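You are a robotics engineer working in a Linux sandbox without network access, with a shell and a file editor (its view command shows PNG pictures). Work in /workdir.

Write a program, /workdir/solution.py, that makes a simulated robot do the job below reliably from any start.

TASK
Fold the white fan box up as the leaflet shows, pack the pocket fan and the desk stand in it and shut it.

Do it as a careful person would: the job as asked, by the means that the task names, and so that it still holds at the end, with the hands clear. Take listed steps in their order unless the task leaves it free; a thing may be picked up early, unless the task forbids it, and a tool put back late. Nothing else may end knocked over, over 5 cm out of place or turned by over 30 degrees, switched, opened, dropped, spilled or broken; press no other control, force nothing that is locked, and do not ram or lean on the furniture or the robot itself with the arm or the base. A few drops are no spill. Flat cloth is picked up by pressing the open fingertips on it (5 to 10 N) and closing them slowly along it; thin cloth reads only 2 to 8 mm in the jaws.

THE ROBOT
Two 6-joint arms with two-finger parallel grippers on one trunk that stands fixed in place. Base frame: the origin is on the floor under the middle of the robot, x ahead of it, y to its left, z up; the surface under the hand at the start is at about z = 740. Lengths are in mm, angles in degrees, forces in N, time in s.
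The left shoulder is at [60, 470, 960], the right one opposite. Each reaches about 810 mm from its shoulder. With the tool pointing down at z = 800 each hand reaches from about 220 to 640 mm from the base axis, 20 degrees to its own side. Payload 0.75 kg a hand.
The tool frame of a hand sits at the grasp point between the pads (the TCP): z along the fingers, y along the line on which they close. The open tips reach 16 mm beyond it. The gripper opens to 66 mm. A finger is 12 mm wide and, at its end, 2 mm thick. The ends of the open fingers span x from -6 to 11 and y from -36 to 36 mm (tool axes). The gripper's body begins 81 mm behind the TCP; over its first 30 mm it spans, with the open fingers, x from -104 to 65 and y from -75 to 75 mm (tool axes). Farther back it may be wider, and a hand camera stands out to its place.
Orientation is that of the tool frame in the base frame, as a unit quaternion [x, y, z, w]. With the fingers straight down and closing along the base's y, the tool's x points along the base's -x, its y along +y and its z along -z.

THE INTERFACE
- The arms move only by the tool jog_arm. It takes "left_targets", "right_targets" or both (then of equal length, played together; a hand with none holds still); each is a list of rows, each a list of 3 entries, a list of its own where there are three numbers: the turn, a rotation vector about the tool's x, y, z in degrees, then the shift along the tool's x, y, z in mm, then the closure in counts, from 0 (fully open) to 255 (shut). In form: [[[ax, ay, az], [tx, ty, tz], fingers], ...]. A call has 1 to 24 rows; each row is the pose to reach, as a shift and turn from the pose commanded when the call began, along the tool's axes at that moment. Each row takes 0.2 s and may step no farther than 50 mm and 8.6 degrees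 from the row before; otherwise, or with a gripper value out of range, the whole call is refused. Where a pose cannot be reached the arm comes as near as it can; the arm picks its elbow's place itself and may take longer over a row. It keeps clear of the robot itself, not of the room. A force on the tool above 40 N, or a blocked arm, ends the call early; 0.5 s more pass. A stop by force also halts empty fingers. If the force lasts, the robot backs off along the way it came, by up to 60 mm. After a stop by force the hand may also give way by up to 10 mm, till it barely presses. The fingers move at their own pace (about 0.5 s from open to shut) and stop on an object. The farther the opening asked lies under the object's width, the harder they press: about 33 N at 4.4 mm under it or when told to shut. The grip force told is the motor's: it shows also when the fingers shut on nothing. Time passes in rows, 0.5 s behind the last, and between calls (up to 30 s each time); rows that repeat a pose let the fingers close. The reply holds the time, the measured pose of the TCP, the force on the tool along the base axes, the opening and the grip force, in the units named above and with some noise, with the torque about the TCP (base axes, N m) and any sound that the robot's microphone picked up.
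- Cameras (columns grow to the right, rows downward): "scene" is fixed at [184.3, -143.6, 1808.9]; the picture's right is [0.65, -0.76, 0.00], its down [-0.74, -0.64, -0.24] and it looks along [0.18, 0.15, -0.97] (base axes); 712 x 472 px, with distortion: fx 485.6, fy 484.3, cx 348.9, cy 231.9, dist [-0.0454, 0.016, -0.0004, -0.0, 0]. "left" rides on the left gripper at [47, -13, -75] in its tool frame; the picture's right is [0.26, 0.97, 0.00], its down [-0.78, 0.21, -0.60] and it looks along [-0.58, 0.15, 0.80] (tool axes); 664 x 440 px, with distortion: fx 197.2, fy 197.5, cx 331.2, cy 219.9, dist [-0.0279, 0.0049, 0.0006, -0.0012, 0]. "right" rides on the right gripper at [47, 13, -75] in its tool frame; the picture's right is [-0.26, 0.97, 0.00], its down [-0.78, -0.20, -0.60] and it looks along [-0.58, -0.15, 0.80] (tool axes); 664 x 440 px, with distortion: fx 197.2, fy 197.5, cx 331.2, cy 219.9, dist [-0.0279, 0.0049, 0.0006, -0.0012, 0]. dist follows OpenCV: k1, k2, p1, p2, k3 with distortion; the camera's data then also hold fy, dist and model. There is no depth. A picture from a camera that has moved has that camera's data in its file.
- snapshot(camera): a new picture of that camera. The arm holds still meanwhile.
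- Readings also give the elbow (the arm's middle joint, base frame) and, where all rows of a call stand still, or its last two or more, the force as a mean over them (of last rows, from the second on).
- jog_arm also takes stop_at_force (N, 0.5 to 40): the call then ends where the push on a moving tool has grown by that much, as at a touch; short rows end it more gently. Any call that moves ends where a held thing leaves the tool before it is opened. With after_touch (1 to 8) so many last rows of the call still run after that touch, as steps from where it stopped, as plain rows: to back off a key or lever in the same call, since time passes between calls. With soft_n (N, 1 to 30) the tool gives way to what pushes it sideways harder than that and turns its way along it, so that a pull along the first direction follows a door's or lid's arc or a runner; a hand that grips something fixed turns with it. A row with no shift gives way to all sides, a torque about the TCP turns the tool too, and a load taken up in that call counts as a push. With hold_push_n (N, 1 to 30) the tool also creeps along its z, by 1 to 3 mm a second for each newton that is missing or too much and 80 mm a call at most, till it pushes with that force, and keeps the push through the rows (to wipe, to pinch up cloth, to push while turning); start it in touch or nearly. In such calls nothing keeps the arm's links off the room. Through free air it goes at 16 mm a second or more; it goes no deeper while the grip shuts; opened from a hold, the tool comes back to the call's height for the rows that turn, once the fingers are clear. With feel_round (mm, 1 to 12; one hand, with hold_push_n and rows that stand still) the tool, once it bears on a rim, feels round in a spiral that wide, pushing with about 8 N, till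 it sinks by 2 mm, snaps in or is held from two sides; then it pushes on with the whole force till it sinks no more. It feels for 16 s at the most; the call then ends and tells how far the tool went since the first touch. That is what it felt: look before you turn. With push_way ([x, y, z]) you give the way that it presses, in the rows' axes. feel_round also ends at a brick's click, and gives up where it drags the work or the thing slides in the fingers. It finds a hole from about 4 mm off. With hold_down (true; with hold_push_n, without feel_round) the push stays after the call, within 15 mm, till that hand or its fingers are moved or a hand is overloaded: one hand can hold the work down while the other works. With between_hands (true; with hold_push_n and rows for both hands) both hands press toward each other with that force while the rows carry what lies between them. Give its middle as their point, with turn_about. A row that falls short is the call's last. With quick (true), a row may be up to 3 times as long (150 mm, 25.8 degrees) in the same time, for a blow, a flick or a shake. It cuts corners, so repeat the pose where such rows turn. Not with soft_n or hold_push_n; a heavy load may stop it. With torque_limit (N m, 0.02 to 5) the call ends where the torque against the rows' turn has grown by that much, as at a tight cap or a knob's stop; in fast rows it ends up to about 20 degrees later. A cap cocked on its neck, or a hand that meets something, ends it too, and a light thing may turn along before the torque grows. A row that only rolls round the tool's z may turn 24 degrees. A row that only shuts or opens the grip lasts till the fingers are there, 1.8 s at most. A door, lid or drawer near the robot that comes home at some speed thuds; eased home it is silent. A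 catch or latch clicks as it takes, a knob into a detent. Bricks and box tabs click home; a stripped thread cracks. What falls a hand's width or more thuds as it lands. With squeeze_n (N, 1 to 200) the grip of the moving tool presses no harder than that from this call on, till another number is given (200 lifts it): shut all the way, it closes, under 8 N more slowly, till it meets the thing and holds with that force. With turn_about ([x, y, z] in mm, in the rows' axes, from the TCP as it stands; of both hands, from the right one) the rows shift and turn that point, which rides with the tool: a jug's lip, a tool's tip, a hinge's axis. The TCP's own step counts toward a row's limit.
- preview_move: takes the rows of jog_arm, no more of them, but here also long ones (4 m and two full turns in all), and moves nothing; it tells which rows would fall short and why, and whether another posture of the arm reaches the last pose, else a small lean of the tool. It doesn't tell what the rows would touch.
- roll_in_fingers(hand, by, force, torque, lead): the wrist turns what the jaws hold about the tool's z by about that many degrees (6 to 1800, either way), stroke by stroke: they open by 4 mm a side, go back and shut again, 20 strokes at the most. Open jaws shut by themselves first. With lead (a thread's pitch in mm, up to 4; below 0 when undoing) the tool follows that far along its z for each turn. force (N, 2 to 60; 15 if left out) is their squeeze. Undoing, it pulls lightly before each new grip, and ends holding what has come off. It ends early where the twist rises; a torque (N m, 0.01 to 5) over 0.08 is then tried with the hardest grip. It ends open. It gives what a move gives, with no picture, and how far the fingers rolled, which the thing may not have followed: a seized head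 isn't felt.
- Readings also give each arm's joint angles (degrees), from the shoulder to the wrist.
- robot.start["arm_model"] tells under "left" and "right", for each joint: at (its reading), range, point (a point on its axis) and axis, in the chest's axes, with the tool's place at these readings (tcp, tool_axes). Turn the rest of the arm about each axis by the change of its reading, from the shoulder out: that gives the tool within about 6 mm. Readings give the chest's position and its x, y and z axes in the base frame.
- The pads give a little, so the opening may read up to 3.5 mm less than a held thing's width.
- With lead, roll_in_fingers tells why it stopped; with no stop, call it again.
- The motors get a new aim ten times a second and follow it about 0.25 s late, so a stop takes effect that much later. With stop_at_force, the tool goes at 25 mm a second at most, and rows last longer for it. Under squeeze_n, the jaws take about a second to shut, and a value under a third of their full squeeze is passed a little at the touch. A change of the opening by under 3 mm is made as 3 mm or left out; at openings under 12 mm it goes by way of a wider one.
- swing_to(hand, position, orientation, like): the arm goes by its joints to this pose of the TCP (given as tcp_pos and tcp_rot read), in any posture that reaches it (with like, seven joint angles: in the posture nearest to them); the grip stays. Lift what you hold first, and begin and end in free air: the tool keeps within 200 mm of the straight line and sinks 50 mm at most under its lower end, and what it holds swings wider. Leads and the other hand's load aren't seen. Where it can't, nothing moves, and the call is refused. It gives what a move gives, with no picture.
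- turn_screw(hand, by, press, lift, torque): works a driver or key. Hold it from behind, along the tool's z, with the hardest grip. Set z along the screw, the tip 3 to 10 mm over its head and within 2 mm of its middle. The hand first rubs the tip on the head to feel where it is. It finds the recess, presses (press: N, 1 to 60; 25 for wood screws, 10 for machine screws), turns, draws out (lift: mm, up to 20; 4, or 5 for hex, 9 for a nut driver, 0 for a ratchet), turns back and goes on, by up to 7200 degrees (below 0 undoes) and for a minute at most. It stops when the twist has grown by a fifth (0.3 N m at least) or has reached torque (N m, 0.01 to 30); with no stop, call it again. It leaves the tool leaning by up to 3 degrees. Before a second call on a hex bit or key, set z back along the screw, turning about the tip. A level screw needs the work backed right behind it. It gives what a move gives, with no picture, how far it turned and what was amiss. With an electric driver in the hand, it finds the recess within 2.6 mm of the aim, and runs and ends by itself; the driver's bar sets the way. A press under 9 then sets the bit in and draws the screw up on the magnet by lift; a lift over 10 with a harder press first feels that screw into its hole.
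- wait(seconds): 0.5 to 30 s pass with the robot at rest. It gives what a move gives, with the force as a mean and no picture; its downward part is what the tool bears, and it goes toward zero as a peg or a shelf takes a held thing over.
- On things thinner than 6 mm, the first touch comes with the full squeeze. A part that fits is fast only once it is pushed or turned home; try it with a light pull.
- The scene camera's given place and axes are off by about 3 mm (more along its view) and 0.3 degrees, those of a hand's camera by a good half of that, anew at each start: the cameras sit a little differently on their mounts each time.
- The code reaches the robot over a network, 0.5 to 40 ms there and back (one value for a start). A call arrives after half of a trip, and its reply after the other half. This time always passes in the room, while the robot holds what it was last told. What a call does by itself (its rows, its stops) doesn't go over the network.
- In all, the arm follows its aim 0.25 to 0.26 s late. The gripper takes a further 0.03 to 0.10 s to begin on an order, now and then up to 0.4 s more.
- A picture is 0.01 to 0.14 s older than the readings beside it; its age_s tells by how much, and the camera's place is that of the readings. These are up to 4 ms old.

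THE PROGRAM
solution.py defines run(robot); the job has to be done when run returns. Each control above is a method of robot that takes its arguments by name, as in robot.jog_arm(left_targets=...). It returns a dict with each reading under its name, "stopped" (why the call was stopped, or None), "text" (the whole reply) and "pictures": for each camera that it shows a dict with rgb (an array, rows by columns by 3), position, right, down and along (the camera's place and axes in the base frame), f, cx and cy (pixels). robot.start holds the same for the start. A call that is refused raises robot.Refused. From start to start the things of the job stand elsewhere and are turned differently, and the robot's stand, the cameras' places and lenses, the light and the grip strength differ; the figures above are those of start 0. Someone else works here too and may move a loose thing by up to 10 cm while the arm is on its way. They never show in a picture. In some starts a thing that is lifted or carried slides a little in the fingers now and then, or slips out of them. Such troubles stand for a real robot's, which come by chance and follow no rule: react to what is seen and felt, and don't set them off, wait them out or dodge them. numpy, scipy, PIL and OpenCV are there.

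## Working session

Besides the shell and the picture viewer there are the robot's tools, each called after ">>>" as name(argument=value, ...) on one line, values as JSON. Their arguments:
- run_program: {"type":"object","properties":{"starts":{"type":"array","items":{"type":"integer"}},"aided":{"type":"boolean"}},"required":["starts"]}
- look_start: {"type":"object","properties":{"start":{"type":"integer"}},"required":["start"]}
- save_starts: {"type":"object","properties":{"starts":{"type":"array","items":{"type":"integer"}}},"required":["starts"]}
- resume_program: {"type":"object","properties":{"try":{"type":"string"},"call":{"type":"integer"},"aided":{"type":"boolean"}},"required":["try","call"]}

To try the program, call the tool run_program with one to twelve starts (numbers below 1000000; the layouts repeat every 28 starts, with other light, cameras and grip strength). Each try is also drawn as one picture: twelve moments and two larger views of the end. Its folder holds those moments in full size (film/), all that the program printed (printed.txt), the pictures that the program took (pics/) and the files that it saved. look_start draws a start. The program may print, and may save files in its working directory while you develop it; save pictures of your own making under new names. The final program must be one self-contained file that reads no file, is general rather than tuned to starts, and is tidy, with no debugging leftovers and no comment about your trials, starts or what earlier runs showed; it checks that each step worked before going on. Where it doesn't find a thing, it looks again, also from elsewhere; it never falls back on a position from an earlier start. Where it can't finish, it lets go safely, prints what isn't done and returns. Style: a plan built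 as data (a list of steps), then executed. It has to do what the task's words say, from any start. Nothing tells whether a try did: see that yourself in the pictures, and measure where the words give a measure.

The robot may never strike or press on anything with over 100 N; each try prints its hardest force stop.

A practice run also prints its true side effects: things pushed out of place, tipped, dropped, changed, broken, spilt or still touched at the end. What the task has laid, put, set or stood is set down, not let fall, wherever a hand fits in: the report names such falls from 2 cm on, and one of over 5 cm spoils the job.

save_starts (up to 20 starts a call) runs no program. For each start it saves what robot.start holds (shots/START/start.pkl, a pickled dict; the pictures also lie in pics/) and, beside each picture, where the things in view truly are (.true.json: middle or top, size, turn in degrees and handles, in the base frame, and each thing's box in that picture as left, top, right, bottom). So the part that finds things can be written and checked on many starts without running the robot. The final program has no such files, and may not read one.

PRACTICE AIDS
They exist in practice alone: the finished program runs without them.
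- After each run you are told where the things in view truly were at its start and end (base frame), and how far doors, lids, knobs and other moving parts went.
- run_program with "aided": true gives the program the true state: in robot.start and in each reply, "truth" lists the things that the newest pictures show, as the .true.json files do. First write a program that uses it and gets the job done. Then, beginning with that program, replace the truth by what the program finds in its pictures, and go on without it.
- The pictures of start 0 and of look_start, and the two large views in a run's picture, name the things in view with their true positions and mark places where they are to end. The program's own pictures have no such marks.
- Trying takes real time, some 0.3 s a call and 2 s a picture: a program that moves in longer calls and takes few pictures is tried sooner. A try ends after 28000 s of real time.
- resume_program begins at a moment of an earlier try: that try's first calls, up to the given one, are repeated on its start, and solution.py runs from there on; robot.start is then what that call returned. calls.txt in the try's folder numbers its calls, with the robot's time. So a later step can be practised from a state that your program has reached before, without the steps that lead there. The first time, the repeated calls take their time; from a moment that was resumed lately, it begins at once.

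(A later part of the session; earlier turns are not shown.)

```bash
cd /workdir && cat src/p4_*.py src/p5_*.py
```

```text
# ---------------------------------------------------------------- arms

JOINTS = [0, 1, 3, 4, 5, 6]
TIP, TIP_HALF, OPEN = pose([3.4, 0, 16.35]), 5, 66
DOWN = np.diag([-1., 1, -1])
# Per joint: degrees of sag and of unread flex per N m of weight, degrees of friction, N m per degree.
SAG, FLEX = np.array([0, .114, .125, .6, .2, .8]), np.array([0, 0, 0, 0, .45, 0])
FRICTION, STIFFNESS = np.array([.03, .88, .5, .17, .26, .15]), np.array([3, 4.4, 4, .85, 2.5, .6])

Aim = namedtuple('Aim', 'pose width push', defaults=(None, None, None))


class Slipped(Trouble):
    """What the jaws held has left them."""


def attitude(facing, lean=0, tilt=0):
    """A hand whose fingers point down and, by lean, toward facing; its jaws close across that way."""
    return turn([0, 0, facing]) @ turn([tilt, 0, 0]) @ turn([0, -lean, 0]) @ DOWN


def finger_at(point, R, finger=0, width=OPEN):
    """The pose that puts the lowest corner of one fingertip (+1 or -1 along the tool's y) at point."""
    return pose(point - R[:, 1] * finger * width / 2 + R[:, 0] * TIP_HALF * np.clip(8 * R[2, 0], -1, 1), R)


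def pushing(x, y, z):
    return Aim(push=(x, y, z))


class Arm:
    """One arm: where its fingertips truly are, and which orders take them to a pose with a push."""

    def __init__(self, name, start):
        model, chest = start['arm_model'][name], np.array(start['chest position'])
        self.name, self.zero, self.limits = name, np.array(model['at'])[JOINTS], np.array(model['range'])[JOINTS]
        self.points, self.axes = np.array(model['point'])[JOINTS] + chest, normed(np.array(model['axis'])[JOINTS])
        self.home = pose(model['tcp'] + chest, Rotation.from_matrix(np.array(model['tool_axes']).T).as_matrix())
        tool = pose(start[name + '_tcp_pos'], Rotation.from_quat(start[name + '_tcp_rot']).as_matrix())
        self.mount, self.mount_error = inv(tool) @ camera_pose(start['pictures'][name]), np.eye(4)
        self.offsets, self.bias, self.closure = np.zeros(6), np.zeros((2, 6)), 0
        self.read(start)
        self.let_be()

    def read(self, reply):
        angles = np.array(reply[self.name + '_joint angles'])[JOINTS]
        T, J = self.jacobian(angles)
        miss = reply[self.name + '_tcp_pos'] - T[:3, 3]
        self.angles = angles + J[:3].T @ np.linalg.solve(J[:3] @ J[:3].T + 2.7 * np.eye(3), miss)
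        self.width, self.grip_force = reply[self.name + '_grip_width'], reply[self.name + '_gripper_force']

    def let_be(self):
        """Takes the place where the arm stands as its aim."""
        self.aim, self.way, self.push = self.angles, np.zeros(6), np.zeros(3)
        self.ordered = self.order()

    def chain(self, angles):
        M, points, axes = np.eye(4), [], []
        for point, axis, angle in zip(self.points, self.axes, angles - self.zero):
            points.append(apply(M, point))
            axes.append(M[:3, :3] @ axis)
            R = turn(axis * angle)
            M = M @ pose(point - R @ point, R)
        return M @ self.home, np.array(points), np.array(axes)

    def jacobian(self, angles):
        T, points, axes = self.chain(angles)
        return T, np.r_[np.radians(np.cross(axes, T[:3, 3] - points)).T, axes.T]

    def torques(self, angles, push=(0, 0, 0)):
        """The torques on the joints from the arm's weight and for a push of the fingertips."""
        T, p, axes = self.chain(angles)
        centres = np.array([(p[1] + p[2]) / 2, .4 * p[2] + .6 * p[3], (p[3] + p[4]) / 2, (p[4] + p[5]) / 2,
                            apply(T, [-15, 0, -95])])
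        borne = np.triu(np.ones((6, 6)))[:, 1:] * [.8, .75, .4, .1, .8]
        levers = borne @ centres - borne.sum(1)[:, None] * p
        return ((axes * np.cross(levers, [0, 0, -9.81])).sum(1) / 1000,
                (axes * np.cross((T @ TIP)[:3, 3] - p, push)).sum(1) / 1000)

    def errors(self, angles):
        return self.offsets + FLEX * self.torques(angles)[0]

    def tip(self, angles=None):
        angles = self.angles if angles is None else angles
        return self.chain(angles + self.errors(angles))[0] @ TIP

    def eye(self, angles=None):
        return self.tip(angles) @ inv(TIP) @ self.mount @ self.mount_error

    def lag(self):
        return (self.tip(self.aim) - self.tip())[:3, 3]

    def solve(self, tip, angles):
        """The joint readings that put the fingertips at a pose, in the posture of the readings given."""
        goal, scale = tip @ inv(TIP), np.array([1, 1, 1, 3.5, 3.5, 3.5])
        for _ in range(40):
            T, J = self.jacobian(angles + self.errors(angles))
            miss, J = gap(goal, T) * scale, J * scale[:, None]
            if np.abs(miss).max() < .05:
                break
            step = np.linalg.solve(J.T @ J + .008 * np.eye(6), J.T @ miss)
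            angles = np.clip(angles + step * min(1, 23 / np.abs(step).max()), *(self.limits + (2.5, -2.5)).T)
        if np.linalg.norm(miss) > 1 or angles[2] < 14:
            raise Trouble(f'the {self.name} arm cannot reach {tip[:3, 3].round()}')
        return angles

    def reaches(self, tip):
        try:
            shoulder, elbow = self.solve(tip, self.aim)[1:3]
        except Trouble:
            return False
        return shoulder < 64.5 and elbow > 21

    def order(self):
        """The tool pose to order so that the soft joints come to rest at their aim."""
        weight, push = self.torques(self.aim, self.push)
        bias = np.where(self.way > 0, *self.bias) * np.abs(self.way)
        return self.chain(self.aim + FRICTION * self.way - SAG * weight + bias + push / STIFFNESS)[0]

    def plan(self, aims, frame, step, swing):
        """Rows (order, closure) that lead through aims given in frame; the last becomes the arm's aim."""
        rows, here, closure = [], self.tip(self.aim), self.closure
        for aim in aims:
            aim = aim if isinstance(aim, Aim) else Aim(aim)
            there = here if aim.pose is None else frame @ aim.pose
            closures = closure, closure if aim.width is None else 255 * (1 - aim.width / OPEN)
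            pushes = self.push, self.push if aim.push is None else frame[:3, :3] @ aim.push
            count = parts_for(here, there, step, swing)
            for t in np.arange(1, count + 1) / count:
                angles = self.solve(blend(here, there, t), self.aim)
                self.way = np.clip(self.way + (angles - self.aim) / .06, -1, 1)
                self.aim, self.push = angles, (1 - t) * pushes[0] + t * pushes[1]
                rows.append((self.order(), (1 - t) * closures[0] + t * closures[1]))
            here, closure = there, closures[1]
        return rows


def parts_for(A, B, step, swing):
    d = gap(B, A)
    return max(1, int(np.ceil(max(np.linalg.norm(d[:3]) / step, np.linalg.norm(d[3:]) / swing))))


class Hands:
    """Moves both arms. Poses and pushes are given in the box frame unless another is named."""

    def __init__(self, robot):
        self.robot, self.box, self.clicks = robot, level(0, 0, 0), 0
        self.arms = {hand: Arm(hand, robot.start) for hand in HANDS}

    def call(self, control, **arguments):
        try:
            reply = getattr(self.robot, control)(**arguments)
        except self.robot.Refused as refusal:
            raise Trouble(f'{control} was refused: {refusal}') from refusal
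        if 'left_tcp_pos' in reply:
            for arm in self.arms.values():
                arm.read(reply)
        self.clicks += sum(line.count('click') for line in reply['text'].split('\n') if 'heard' in line)
        return reply

    def wait(self, seconds):
        self.call('wait', seconds=seconds)

    def swing(self, hand, tip):
        """Goes by the joints to a pose in the base frame; from then on the arm's order is known exactly."""
        arm = self.arms[hand]
        angles = arm.solve(tip, arm.angles)
        tool = arm.chain(angles)[0]
        self.call('swing_to', hand=hand, position=tool[:3, 3].tolist(), like=np.insert(angles, 2, 0).tolist(),
                  orientation=Rotation.from_matrix(tool[:3, :3]).as_quat().tolist())
        arm.let_be()
        arm.ordered = tool

    def play(self, rows, **options):
        """Sends each hand's rows, split into steps and calls of the size that the robot takes."""
        rows = {hand: [(self.arms[hand].ordered, self.arms[hand].closure)] + own for hand, own in rows.items()}
        fine = []
        for before, after in zip(zip(*rows.values()), list(zip(*rows.values()))[1:]):
            count = max(parts_for(a[0], b[0], 48, 8.4) for a, b in zip(before, after))
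            fine += [[(blend(a[0], b[0], (k + 1) / count), b[1]) for a, b in zip(before, after)] for k in range(count)]
        for part in np.array_split(np.arange(len(fine)), int(np.ceil(len(fine) / 24))):
            for i, hand in enumerate(rows):
                arm = self.arms[hand]
                moves = [(inv(arm.ordered) @ fine[k][i][0], fine[k][i][1]) for k in part]
                options[hand + '_targets'] = [[turn_of(T[:3, :3]).tolist(), T[:3, 3].tolist(), int(round(closure))]
                                              for T, closure in moves]
                arm.ordered, arm.closure = fine[part[-1]][i]
            reply = self.call('jog_arm', **options)
            if reply['stopped'] or 'out of reach' in reply['text']:
                for arm in self.arms.values():
                    arm.let_be()
                reason = str(reply['stopped'] or 'a pose was out of reach')
                raise (Slipped if 'left the tool' in reason else Trouble)(reason)

    def go(self, frame=None, step=30, swing=7, rest=0, squeeze=None, **paths):
        frame = self.box if frame is None else frame
        rows = {hand: self.arms[hand].plan(aims, frame, step, swing) for hand, aims in paths.items()}
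        count = max(map(len, rows.values())) + rest
        self.play({hand: own + own[-1:] * (count - len(own)) for hand, own in rows.items()},
                  **({'squeeze_n': squeeze} if squeeze else {}))

    def grip(self, hand, width, squeeze=200, rest=3):
        self.go(rest=rest, squeeze=squeeze, **{hand: [Aim(width=width)]})

    def follow(self, most, step=5, **paths):
        """Goes through aims one at a time and adds up to most N to their pushes against the lag."""
        trims = {hand: np.zeros(3) for hand in paths}
        for aims in zip(*paths.values()):
            self.go(step=step, **{hand: [aim._replace(push=aim.push + trims[hand])] for hand, aim in zip(paths, aims)})
            for hand in paths:
                trims[hand] = np.clip(trims[hand] + .3 * self.arms[hand].lag() @ self.box[:3, :3], -most, most)

    def press_on(self, hand, most, tries=4):
        """Pushes harder the way the hand is pushing, with most N at most, till it has got to its aim."""
        arm = self.arms[hand]
        way = normed(arm.push)
        for _ in range(tries):
            lag, force = way @ arm.lag(), way @ arm.push
            more = np.clip(.5 * lag, .3 - force, most - force)
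            if abs(lag) < 1 or abs(more) < .2:
                return
            arm.push = arm.push + more * way
            if lag > 0:
                arm.way = np.sign(np.round(arm.solve(pose(3 * way) @ arm.tip(arm.aim), arm.aim) - arm.aim, 1))
            self.play({hand: [(arm.order(), arm.closure)]})

    def settle(self, hand):
        """Takes a hand in free air to within a millimetre of its aim and learns its joints' friction."""
        arm = self.arms[hand]
        for _ in range(3):
            if np.linalg.norm(arm.lag()) < 1:
                return
            miss = arm.aim - arm.angles
            arm.bias = np.clip(arm.bias + .6 * miss * [arm.way > .9, arm.way < -.9], -.5, .5)
            arm.way = np.sign(miss) * (np.abs(miss) > .07)
            self.play({hand: [(arm.order(), arm.closure)]})

    def aimed(self, hand):
        arm = self.arms[hand]
        return inv(self.box) @ arm.tip(arm.aim)

    def risen(self, hand, height):
        T = self.aimed(hand)
        T[2, 3] = max(T[2, 3], height)
        return T

    def lift_off(self, *hands, height=110):
        self.go(step=12, **{hand: [pushing(0, 0, 0), self.risen(hand, 25), self.risen(hand, height)] for hand in hands})

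    def lean_for(self, hand, least, poses_at, frame=None):
        """The smallest lean, from least on, with which the arm reaches all poses_at(lean) without stretching."""
        frame, arm, leans = self.box if frame is None else frame, self.arms[hand], span(least, least + 35, 5)
        return next((lean for lean in leans if all(arm.reaches(frame @ T) for T in poses_at(lean))), leans[-1])


# ---------------------------------------------------------------- what is known of the work

PARKED = {hand: pose([310, SIDE[hand] * 400, TABLE + 230], attitude(-15 * SIDE[hand], 12)) for hand in HANDS}
# Poses of the left hand (x, y, height, facing, lean, roll) from which its camera sees the flat blank.
CALIBRATION_POSES = [(330, 200, 130, -90, 0, 0), (400, 160, 90, -50, 20, 30), (330, 60, 130, -90, 20, -50),
                     (440, 40, 110, -45, 35, -30), (320, -30, 110, -80, 30, 40), (300, 120, 90, -120, 10, 0)]
# Poses of the left hand (x, y, facing) from which its camera sees its half of the table.
LOOKOUTS = [(310, 400, -15), (450, 380, 0), (400, 300, -80), (400, 480, -90)]


class Job(Hands):
    """The hands with what the cameras have shown: the box's place and folds, the fan and the stand."""

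    def __init__(self, robot):
        super().__init__(robot)
        self.folds, self.fixed, self.peaks = dict.fromkeys(BLANK.hinges, 0.), {'rim'}, {}
        self.seen, self.places, self.first_x, self.attempt = dict(self.folds), {}, None, 0
        self.scene_error, self.calibrated = np.eye(4), False
        self.casts = {camera: [] for camera in ('scene',) + HANDS}

    def eye_of(self, camera, picture, angles=None):
        return camera_pose(picture) @ self.scene_error if camera == 'scene' else self.arms[camera].eye(angles)

    def snap(self, camera):
        picture = self.call('snapshot', camera=camera)['pictures'][camera]
        self.casts[camera].append(colour_cast(picture))
        return View(camera, picture, self.eye_of(camera, picture), np.median(self.casts[camera], 0))

    def fix(self, **folds):
        """Notes folds that a catch holds; they are not looked for again."""
        self.folds.update(folds)
        self.fixed.update(folds)

    def park(self):
        for hand in HANDS:
            self.swing(hand, PARKED[hand])

    def look_out(self, hand, k):
        x, y, facing = LOOKOUTS[k]
        self.go(np.eye(4), step=45, **{hand: [pose([x, SIDE[hand] * y, TABLE + 230], attitude(SIDE[hand] * facing, 12))]})
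        return self.snap(hand)

    def calibrate(self, sightings):
        """Fits the joints' offsets and the cameras' errors to (view, joint readings) of the flat blank."""
        box, seen = self.box, []
        for view, angles in sightings:
            view.eye = self.eye_of(view.camera, view.picture, angles)
            fit = fit_card([view], box, self.folds, [1e-3] * 3, {}, [(30, 30, 30, 10, 10, 10)], (40, 25, 15, 8, 4, 2.5, 2.5))
            if fit.found > 60 and fit.share > .55:
                spread = np.linalg.inv(fit.knowledge[-6:, -6:]) + np.diag([.4] * 3 + [.08] * 3) ** 2
                seen.append((view, angles, inv(box) @ fit.eyes[0], np.linalg.cholesky(np.linalg.inv(spread)).T))
        doubt = np.r_[50, 50, 20, 3, 3, 5, .3, .3, .3, [1, 1, 1, 2, 2, 2.5, .3, .3, .3, .2, .2, .2] * 2]

        def misfit(x):
            self.box, self.scene_error = box @ level(*x[:3], z=0), twist(x[3:9])
            for arm, own in zip(self.arms.values(), x[9:].reshape(2, 12)):
                arm.offsets, arm.mount_error = own[:6], twist(own[6:])
            return np.concatenate([x / doubt] + [
                weight @ gap(inv(self.box @ eye) @ self.eye_of(view.camera, view.picture, angles), np.eye(4))
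                for view, angles, eye, weight in seen])

        solution = least_squares(misfit, np.zeros(len(doubt)), x_scale=doubt, loss='soft_l1', f_scale=3, max_nfev=12)
        good = np.linalg.norm(misfit(solution.x)[len(doubt):].reshape(-1, 6), axis=1) < 10
        return all(sum(ok for ok, (view, *_) in zip(good, seen) if view.camera == hand) >= 5 for hand in HANDS)

    def best_reading(self, views, wanted):
        """Reads the views as expected; if that fits badly, also with less of the last change and the box elsewhere."""
        ears = {name: self.folds[name] for name in EARS if BLANK.panels[name].parent in wanted}
        bounds = {name: angle + 30 for name, angle in {**wanted, **ears}.items() if name not in self.fixed}
        fits = []
        for moved in (False, True):
            for part in (1, .5, 0) if bounds else (1,):
                folds = {**self.folds, **{name: part * self.folds[name] + (1 - part) * self.seen[name] for name in bounds}}
                fits.append(read_card(views, search_box(views, folds) if moved else self.box, folds, bounds, self.fixed))
                if fits[-1].share > .75:
                    return fits[-1]
        return max(fits, key=lambda fit: fit.found * fit.share)

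    def survey(self, wanted=None, hands=HANDS, behind=110):
        """Looks at the box from the front and from behind, and finds it anew if it is not where it was."""
        for last in (False, True):
            stand = level(*np.clip(place_of(self.box), (300, -120, -20), (440, 150, 20)))
            self.go(step=40, **{hand: [self.risen(hand, 150), Aim(inv(self.box) @ stand @ pose(
                [0, 110 if hand == 'left' else -behind, 170], attitude(-90 * SIDE[hand], 27)), OPEN)] for hand in hands})
            views = [self.snap(camera) for camera in ('scene', *hands)]
            fit = self.best_reading(views, wanted or {})
            shift = np.linalg.norm(gap(fit.box, self.box)[:2])
            if fit.share > .45 and fit.found > 100:
                self.box, self.folds, self.seen = fit.box, fit.folds, dict(fit.folds)
                if shift < 30 or last:
                    return views
        raise Trouble('the box does not look as it should')

    def glance(self, hand):
        """Corrects the box's place by the camera of a hand that is about to touch it."""
        fit = fit_card([self.snap(hand)], self.box, self.folds, (6, 6, 2), {}, [(.5, .5, .5, .1, .1, .1)])
        if fit.share < .45 and fit.found > 10:
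            raise Trouble('the box is no longer where it was')
        if fit.found > 50:
            self.box = fit.box

    def locate(self, name, hand):
        """Finds the fan or the stand on the table, from more and more places till it shows well."""
        places = grid(span(170, 730, 10), span(-650, 650, 10), THINGS[name].turns)
        card = apply(self.box, BLANK.footprint(self.folds)[0])
        if name == 'stand':
            places = places[cKDTree(card[:, :2]).query(places[:, :2])[0] > 25]
        views = []
        for looker, k in [(looker, k) for looker in (hand, OTHER[hand]) for k in range(len(LOOKOUTS))]:
            views.append(self.look_out(looker, k))
            score, place = find_thing(views + [self.snap('scene')] * (k == 0), name, places)
            if score > THINGS[name].clear_score:
                self.places[name] = place
                return
        raise Trouble(f'the {name} was not found')


def get_bearings(job):
    """Finds the blank, calibrates both arms on it, and finds the fan and the stand."""
    job.park()
    scene = job.snap('scene')
    rough = search_box([scene] + [job.look_out(hand, 2) for hand in HANDS if job.attempt], job.folds)
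    fit = read_card([scene], rough, job.folds, {})
    if fit.found < 50:
        raise Trouble('the blank was not found')
    job.box = fit.box
    job.first_x = job.first_x or job.box[0, 3]
    sightings = [(scene, None)]
    for hand in HANDS:
        arm, s, own = job.arms[hand], SIDE[hand], []
        for x, y, z, facing, lean, roll in CALIBRATION_POSES:
            position = [x, s * y + np.clip(job.box[1, 3] - 30, -150, 120) / 2, TABLE + z]
            job.go(np.eye(4), step=45, **{hand: [pose(position, attitude(s * facing, lean) @ turn([0, 0, s * roll]))]})
            own.append((job.snap(hand), arm.angles))
        job.go(np.eye(4), step=45, **{hand: [PARKED[hand]]})
        arm.mount = fit_mount([view for view, _ in own], arm.mount)
        sightings += own
    if not (job.calibrate(sightings) or job.calibrate(sightings)):
        raise Trouble('the pictures of the blank do not agree')
    job.locate('fan', 'left')
    job.locate('stand', 'right')
    job.calibrated = True
```

```bash
cd /workdir && sed -n 1,300p src/p6_*.py
```

```text
# ---------------------------------------------------------------- holding and sliding the blank

def hold(job, hand, u, v, lean=30, force=18, width=6, height=CARD):
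    """Presses the card down with one hand's fingertips."""
    def at(z, lean):
        return finger_at((u, v, height + z), attitude(-90 * SIDE[hand], lean))

    lean = job.lean_for(hand, lean, lambda lean: (at(0, lean), at(110, lean)))
    job.go(**{hand: [at(110, lean)]})
    job.glance(hand)
    job.go(**{hand: [Aim(at(80, lean), width), at(25, lean)]})
    job.go(step=8, **{hand: [at(6, lean), at(0, lean), pushing(0, 0, -force / 2), pushing(0, 0, -force)]})


def slide(job, goal, force=10):
    """Slides the blank over the table to goal, under the fingertips of both hands."""
    beyond = blend(job.box, goal, 1.08)
    spots = {'left': 10 if job.folds['inner'] > 7 else 150, 'right': -195}
    skew = np.tan(np.radians(np.clip(place_of(job.box)[2], -35, 35))) / 2

    def at(hand, z, lean):
        return finger_at((skew * spots[hand], spots[hand], CARD + z), attitude(-90 * SIDE[hand], lean))

    leans = {hand: job.lean_for(hand, 10, lambda lean: [frame @ at(hand, z, lean) for frame in (job.box, beyond) for z in (0, 110)],
                                np.eye(4)) for hand in HANDS}
    job.go(**{hand: [at(hand, 110, leans[hand])] for hand in HANDS})
    job.glance('left')
    job.go(**{hand: [Aim(at(hand, 80, leans[hand]), 20), at(hand, 25, leans[hand])] for hand in HANDS})
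    job.go(step=8, **{hand: [at(hand, 6, leans[hand]), at(hand, 0, leans[hand]), pushing(0, 0, -force / 2),
                             pushing(0, 0, -force)] for hand in HANDS})
    paths = {}
    for hand in HANDS:
        tips = [blend(job.box, beyond, t) @ job.aimed(hand) for t in np.linspace(0, 1, 11)]
        pulls = [.8 * force * (B - A)[:2, 3] / max(np.linalg.norm((B - A)[:2, 3]), .6) for A, B in zip(tips, tips[1:])]
        paths[hand] = [Aim(T, None, (*pull, -force)) for T, pull in zip(tips[1:], pulls)]
    job.go(np.eye(4), step=12, rest=2, **paths)
    job.box = goal
    job.go(**{hand: [pushing(0, 0, -force)] for hand in HANDS})
    job.lift_off(*HANDS)


def drag(job, goal):
    """Draws the box over the table to goal by its rolled front wall."""
    grasp = pose([0, RIM_V, RIM_Z - 22], attitude(0, 10))
    job.go(left=[Aim(pose([0, 0, 110]) @ grasp, OPEN)])
    job.glance('left')
    job.go(left=[Aim(pose([0, 0, 45]) @ grasp, 32)])
    job.go(step=10, left=[grasp])
    job.grip('left', 0, squeeze=20, rest=5)
    job.box = goal
    job.go(step=12, swing=3, rest=2, left=[grasp])
    job.grip('left', 32)
    job.lift_off('left')


# Where the box is to stand for a step, and by how much it may lie nearer, farther or turned.
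Station = namedtuple('Station', 'x yaw nearer farther turned')
FAR, NEAR, MIDDLE = Station(332, -8, 15, 12, 4), Station(422, -8, 4, 10, 4), Station(402, -7, 4, 10, 4)
FRONT, TURNED, FREE = Station(395, -7, 25, 18, 7), Station(400, 10, 6, 16, 4), Station(395, 6, 25, 25, 10)


def place_for(job, station):
    """A station's place; it moves out and to the left where the table may begin too far from the robot."""
    x = max(station.x, min(job.first_x - 95, 365))
    return x, 30 + 2 * (x - station.x), station.yaw


def bring_to(job, station):
    place = place_for(job, station)
    for leeway in (0, 3, 6, 15):
        dx, dy, dyaw = place_of(job.box) - place
        if max(-dx - station.nearer, dx - station.farther, abs(dy) - 20, 2 * (abs(dyaw) - station.turned)) <= leeway:
            return
        (drag if 'front' in job.fixed else slide)(job, level(*place))
        job.survey()
    raise Trouble('the blank does not slide to its place')


# ---------------------------------------------------------------- bending a flat panel up

# A crease's frame has x outward along the flat panel; the hand faces along its y (way = 1) or against it.
Crease = namedtuple('Crease', 'place length hand way pinch bend holder rest_angle')
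Pinch = namedtuple('Pinch', 'along lean slant roll')
Bend = namedtuple('Bend', 'along lean ramp peak force lift most dwell')
WING = Pinch(0, 15, 2.9, 34), Bend(0, 15, 10, 172, 2.5, 2.5, 8, 4), (0, 0, 15), 97
CREASES = {
    'far side': Crease((126.5, 0, 0), 53.2, 'left', -1, Pinch(35, 25, 2.5, 30), Bend(35, 30, 6, 148, 2.5, 2.5, 10, 10), (-45, -17), 88),
    'near side': Crease((-126.5, 0, 180), 53.2, 'left', 1, Pinch(-45, 0, 2.5, 30), Bend(-35, 15, 6, 148, 2.5, 2.5, 9, 10), (45, -17), 88),
    'inner': Crease((0, 123.9, 90), 51.6, 'left', -1, Pinch(30, 0, 2.5, 30), Bend(-30, 5, 10, 90, 6, 1, 16, 4), (-30, -12, 38), 35),
    'far wing': Crease((122, -191, 0), 45, 'right', 1, *WING),
    'near wing': Crease((-122, -191, 180), 45, 'right', -1, *WING),
    'flap': Crease((0, -235.2, -90), 44.5, 'right', 1, WING[0], Bend(0, 15, 10, 102, 8, -3, 14, 4), (0, 0, 15), 55)}
SPRING_SET = .575


def pinch_up(job, crease, slant):
    """Pinches a flat panel between its edge and a finger pressed on its neighbour, and rolls it up a little."""
    hand, arm, (along, lean, _, roll) = crease.hand, job.arms[crease.hand], crease.pinch

    def go(*aims, **options):
        job.go(job.box @ level(*crease.place, z=0), **options, **{hand: aims})

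    def at(tilt, x, z, width, lean):
        return finger_at((x, along, z), turn([0, tilt, 0]) @ attitude(90 * crease.way, lean), crease.way, width)

    x = crease.length + 6 - OPEN
    at = partial(at, lean=job.lean_for(hand, lean, lambda lean: (at(slant, x, 95, OPEN, lean), at(-roll, x, 0, 50, lean)),
                                       job.box @ level(*crease.place, z=0)))
    go(Aim(at(slant, x, 95, OPEN), OPEN))
    job.glance(hand)
    go(at(slant, x, 25, OPEN))
    go(at(slant, x, 10, OPEN), step=8)
    job.settle(hand)
    go(at(slant, x, CARD, OPEN), pushing(0, 0, -6), step=3)
    go(Aim(None, crease.length + 1, (-3, 0, -6)), rest=3, squeeze=30)
    width = arm.width
    x = (inv(job.box @ level(*crease.place, z=0)) @ arm.tip())[0, 3] - width / 2
    try:
        go(Aim(at(slant, x, CARD + 1.5, width), None, (0, 0, -10)), Aim(at(slant, x, CARD, width), None, (0, 0, -15)),
           pushing(0, 0, -20))
        job.grip(hand, crease.length - 8, squeeze=14)
        go(*[Aim(at(tilt, x, CARD, width), None, (-2, 0, -20)) for tilt in (-8, -roll)], swing=4)
        job.wait(2)
        go(at(-.75 * roll, x, CARD, width), at(-roll / 2, x, CARD, width), pushing(0, 0, 0), step=6, swing=5)
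    except Slipped:
        pass
    go(*[Aim(at(-roll / 2, x - 8, 6, OPEN), OPEN, (0, 0, 0))] * 3, at(-roll / 2, x - 8, 25, OPEN), at(0, x - 8, 70, OPEN),
       step=4, squeeze=200)


def bend_over(job, crease, angle, peak):
    """Bends a panel that stands at angle on to peak with the outer finger, and keeps it there a while."""
    hand, length, (along, lean, ramp, _, force, lift, most, dwell) = crease.hand, crease.length, crease.bend

    def go(*aims, **options):
        job.go(job.box @ level(*crease.place, z=0), **options, **{hand: aims})

    def at(x, z, lean):
        return finger_at((x, along, z), turn([0, ramp, 0]) @ attitude(90 * crease.way, lean), -crease.way)

    def under(angle, effort=1, depth=15):
        (c, s), pad = unit(angle), unit(85 - ramp)
        if angle < 85 - ramp:
            edge = np.array([length * c + HALF * s, HALF + length * s - HALF * c])
            point = edge - pad * min(depth, (edge[1] - 2) / pad[1])
        else:
            point = (length - depth) * c + HALF * s, HALF + (length - depth) * s - HALF * c
        push = -force * s - np.interp(angle, [35, 65], [7, 0]), 0, lift * c * np.interp(angle, [30, 60], [.3, 1])
        return Aim(at(*point), None, effort * np.array(push))

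    at = partial(at, lean=job.lean_for(hand, lean, lambda lean: [at(length + 10, z, lean) for z in (0, 95)],
                                       job.box @ level(*crease.place, z=0)))
    outside, low, first = (length + 10, 2.5, 8) if angle < 55 else (length * unit(angle)[0] + 28, length - 15, 66)
    go(Aim(at(outside, 95), OPEN))
    job.glance(hand)
    go(at(outside, low + 18))
    go(at(outside, low), step=6)
    go(*[under(a) for a in span(first, 66, 6)], step=5)
    go(*[under(a) for a in np.linspace(66, peak, 11)], step=8, rest=1)
    job.press_on(hand, most, 2)
    for _ in range(dwell // 2):
        job.press_on(hand, most, 1)
        job.wait(1.3)
    clear = max(22, length * unit(SPRING_SET * peak - 15)[0] + 12)
    go(*[under(a, 0) for a in np.linspace(peak, 75, 7)], at(clear, length - 15), at(clear, length + 30), step=14)


def fold_panel(job, name):
    crease = CREASES[name]
    for change in (0, .6, -.5, 1.1, None):
        if not job.arms[OTHER[crease.hand]].push.any():
            hold(job, OTHER[crease.hand], *crease.holder)
        if job.folds[name] >= 7:
            break
        if change is None:
            raise Trouble(f'the {name} did not come up from the table')
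        pinch_up(job, crease, crease.pinch.slant + change)
        job.folds[name] = 12
        job.survey({name: 12}, [crease.hand], behind=270)
    peak = job.peaks.get(name, crease.bend.peak)
    if name in job.peaks and job.folds[name] > crease.rest_angle / 2:
        peak = min(peak + np.clip((crease.rest_angle - job.folds[name]) / SPRING_SET, 0, 20), 176)
    bend_over(job, crease, job.folds[name], peak)
    job.peaks[name], job.folds[name] = peak, crease.rest_angle
    job.lift_off(OTHER[crease.hand])


# ---------------------------------------------------------------- the ears and the side walls

def fold_ear(job, name, peak, radius=43, height=17):
    """Swings an ear of a standing side wall inward with the corner of the outer finger."""
    su, sv = 1 if 'far' in name else -1, 1 if 'front' in name else -1
    hand = 'left' if sv > 0 else 'right'

    def at(angle, lean, z=height, off=HALF, force=0):
        (c, s), width = unit(angle), np.interp(angle, [-30, 0, 45], [OPEN, 44, 34])
        R = attitude(-sv * (90 - su * np.interp(angle, [70, 155], [0, 55])), lean)
        point = np.array([su * (127.5 - radius * s + off * c), sv * (60.7 + radius * c + off * s), z])
        return Aim(pose(point - R[:, 1] * su * sv * width / 2 + R[:, 0] * TIP_HALF, R), width,
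                   (-su * c * force, -sv * s * force, 0))

    first = int(np.clip(job.folds[name] - 3, -33, -15))
    hold(job, OTHER[hand], -45 * su, -17 * sv)
    at = partial(at, lean=job.lean_for(hand, 22, lambda lean: [at(first, lean, 110, 16).pose] + [
        at(a, lean).pose for a in (first, 45, 90, peak)]))
    job.go(**{hand: [at(first, z=110, off=16)]})
    job.glance(hand)
    job.go(**{hand: [at(first, z=68, off=16)]})
    job.go(step=12, **{hand: [at(first, off=16)]})
    peak += 4 * job.attempt
    job.go(step=7, **{hand: [at(a, force=1.5 * (a > 0)) for a in (*range(first, peak - 8, 15), peak)]})
    job.press_on(hand, 8)
    job.wait(3)
    job.go(step=12, **{hand: [at(a) for a in (135, 120, 100, 80)] + [at(75, off=12), at(75, z=90, off=12)]})
    job.folds[name] = 85
    job.go(**{hand: [pose([0, 130 * sv, 150], attitude(-90 * sv, 27))]})
    job.lift_off(OTHER[hand])


def square_side(job, name):
    """Pushes a side wall upright again, as folding its ears leaves it leaning outward."""
    su = 1 if 'far' in name else -1

    def at(u, z, lean):
        return Aim(finger_at((su * u, 35, z), attitude(-90, lean), su, 60), 60)

    hold(job, 'right', -45 * su, -17)
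    at = partial(at, lean=job.lean_for('left', 30, lambda lean: [at(150, z, lean).pose for z in (39, 100)]))
    job.go(left=[at(150, 100)])
    job.glance('left')
    job.go(step=10, left=[at(150, 39)])
    job.go(step=4, rest=3, left=[at(123 - 2 * job.attempt, 39)])
    job.go(step=8, left=[at(145, 39), at(145, 90)])
    job.folds[name] = 89
    job.go(left=[pose([0, 130, 150], attitude(-90, 27))])
    job.lift_off('right')


# ---------------------------------------------------------------- the rolled front wall

RIM_V, RIM_Z = 60.8, 55.9


def on_inner(front, rim, inner, r):
    """(v, z) of the point on the inner wall's under side that is r from its crease, and the way it bends."""
    angle = front + rim + inner
    point = (64.1, HALF) + 53.1 * unit(front) + 6.7 * unit(front + rim) + r * unit(angle) + HALF * unit(angle - 90)
    return point, angle


def inner_edge(job):
    return on_inner(job.folds['front'], job.folds['rim'], job.folds['inner'], 54.6)[0]


def raise_front(job, u=30):
    """Bends the front wall up against the ears with the outer finger under the creased inner wall."""
    def at(v, z, push=(0, 0)):
        return Aim(finger_at((u, v, z), attitude(0, 5, -27), 1), OPEN, np.r_[0, push])

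    def under(front):
        point, angle = on_inner(front, 5, 72, 10)
        return at(*point, np.interp(front, [0, 30, 90], [11, 9, 8]) * unit(angle + 75))

    hold(job, 'right', *CREASES['inner'].holder)
    v, z = inner_edge(job)
    job.go(left=[at(v + 12, 110)])
    job.glance('left')
    job.go(step=12, left=[at(v + 12, z + 5), at(v + 4, z - 8), at(140, 10), at(130, 10)])
    job.follow(5, left=[under(front) for front in (0, 8, 16, 26, 38, 50, 62, 74, 83, 87)])
    job.go(step=10, left=[under(front)._replace(push=(0, 0, 0)) for front in (75, 60, 48)] + [at(125, 55), at(135, 115)])
    job.folds['front'] = 45
    job.lift_off('right')


def on_wall(v, z, push=(0, 0), width=OPEN):
    """The left hand astride the front wall, with its inner fingertip at (v, z)."""
    return Aim(finger_at((30, v, z), attitude(0, 5), -1, width), width, np.r_[0, push])


def lay_inner_over(job, last):
    """Pushes the front wall up by the inner wall and bends that over the ears; returns the aims it went through."""
    front, rim, inner = (job.folds[name] for name in ('front', 'rim', 'inner'))
    stages = [(front, 0, inner, 1), (62, 2, inner + 4, 2), (74, 3, inner + 10, 3), (84, 5, inner + 18, 4),
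              (86, 6, inner + 28, 5)] + [(88, 9, angle, 6) for angle in span(last - 22, last, 11) if angle > inner + 32]
    path = []
    for front, give, inner, force in stages:
        (v, z), angle = on_inner(front, rim + give, inner, 40)
        path.append(on_wall(v + 2 * unit(angle)[1], z, force * unit(angle + 85)))
    hold(job, 'right', *CREASES['inner'].holder)
    outside = max(inner_edge(job)[0] + 18, 130)
    job.go(left=[on_wall(outside, 125)])
    job.glance('left')
    job.go(left=[on_wall(outside, path[0].pose[2, 3])])
    job.follow(4, 6, left=path)
    return [on_wall(outside, 125)] + path


def crease_inner(job):
    """Bends the inner wall well over once, so that its crease gives way first when the wall is rolled."""
    path = lay_inner_over(job, 100)
```

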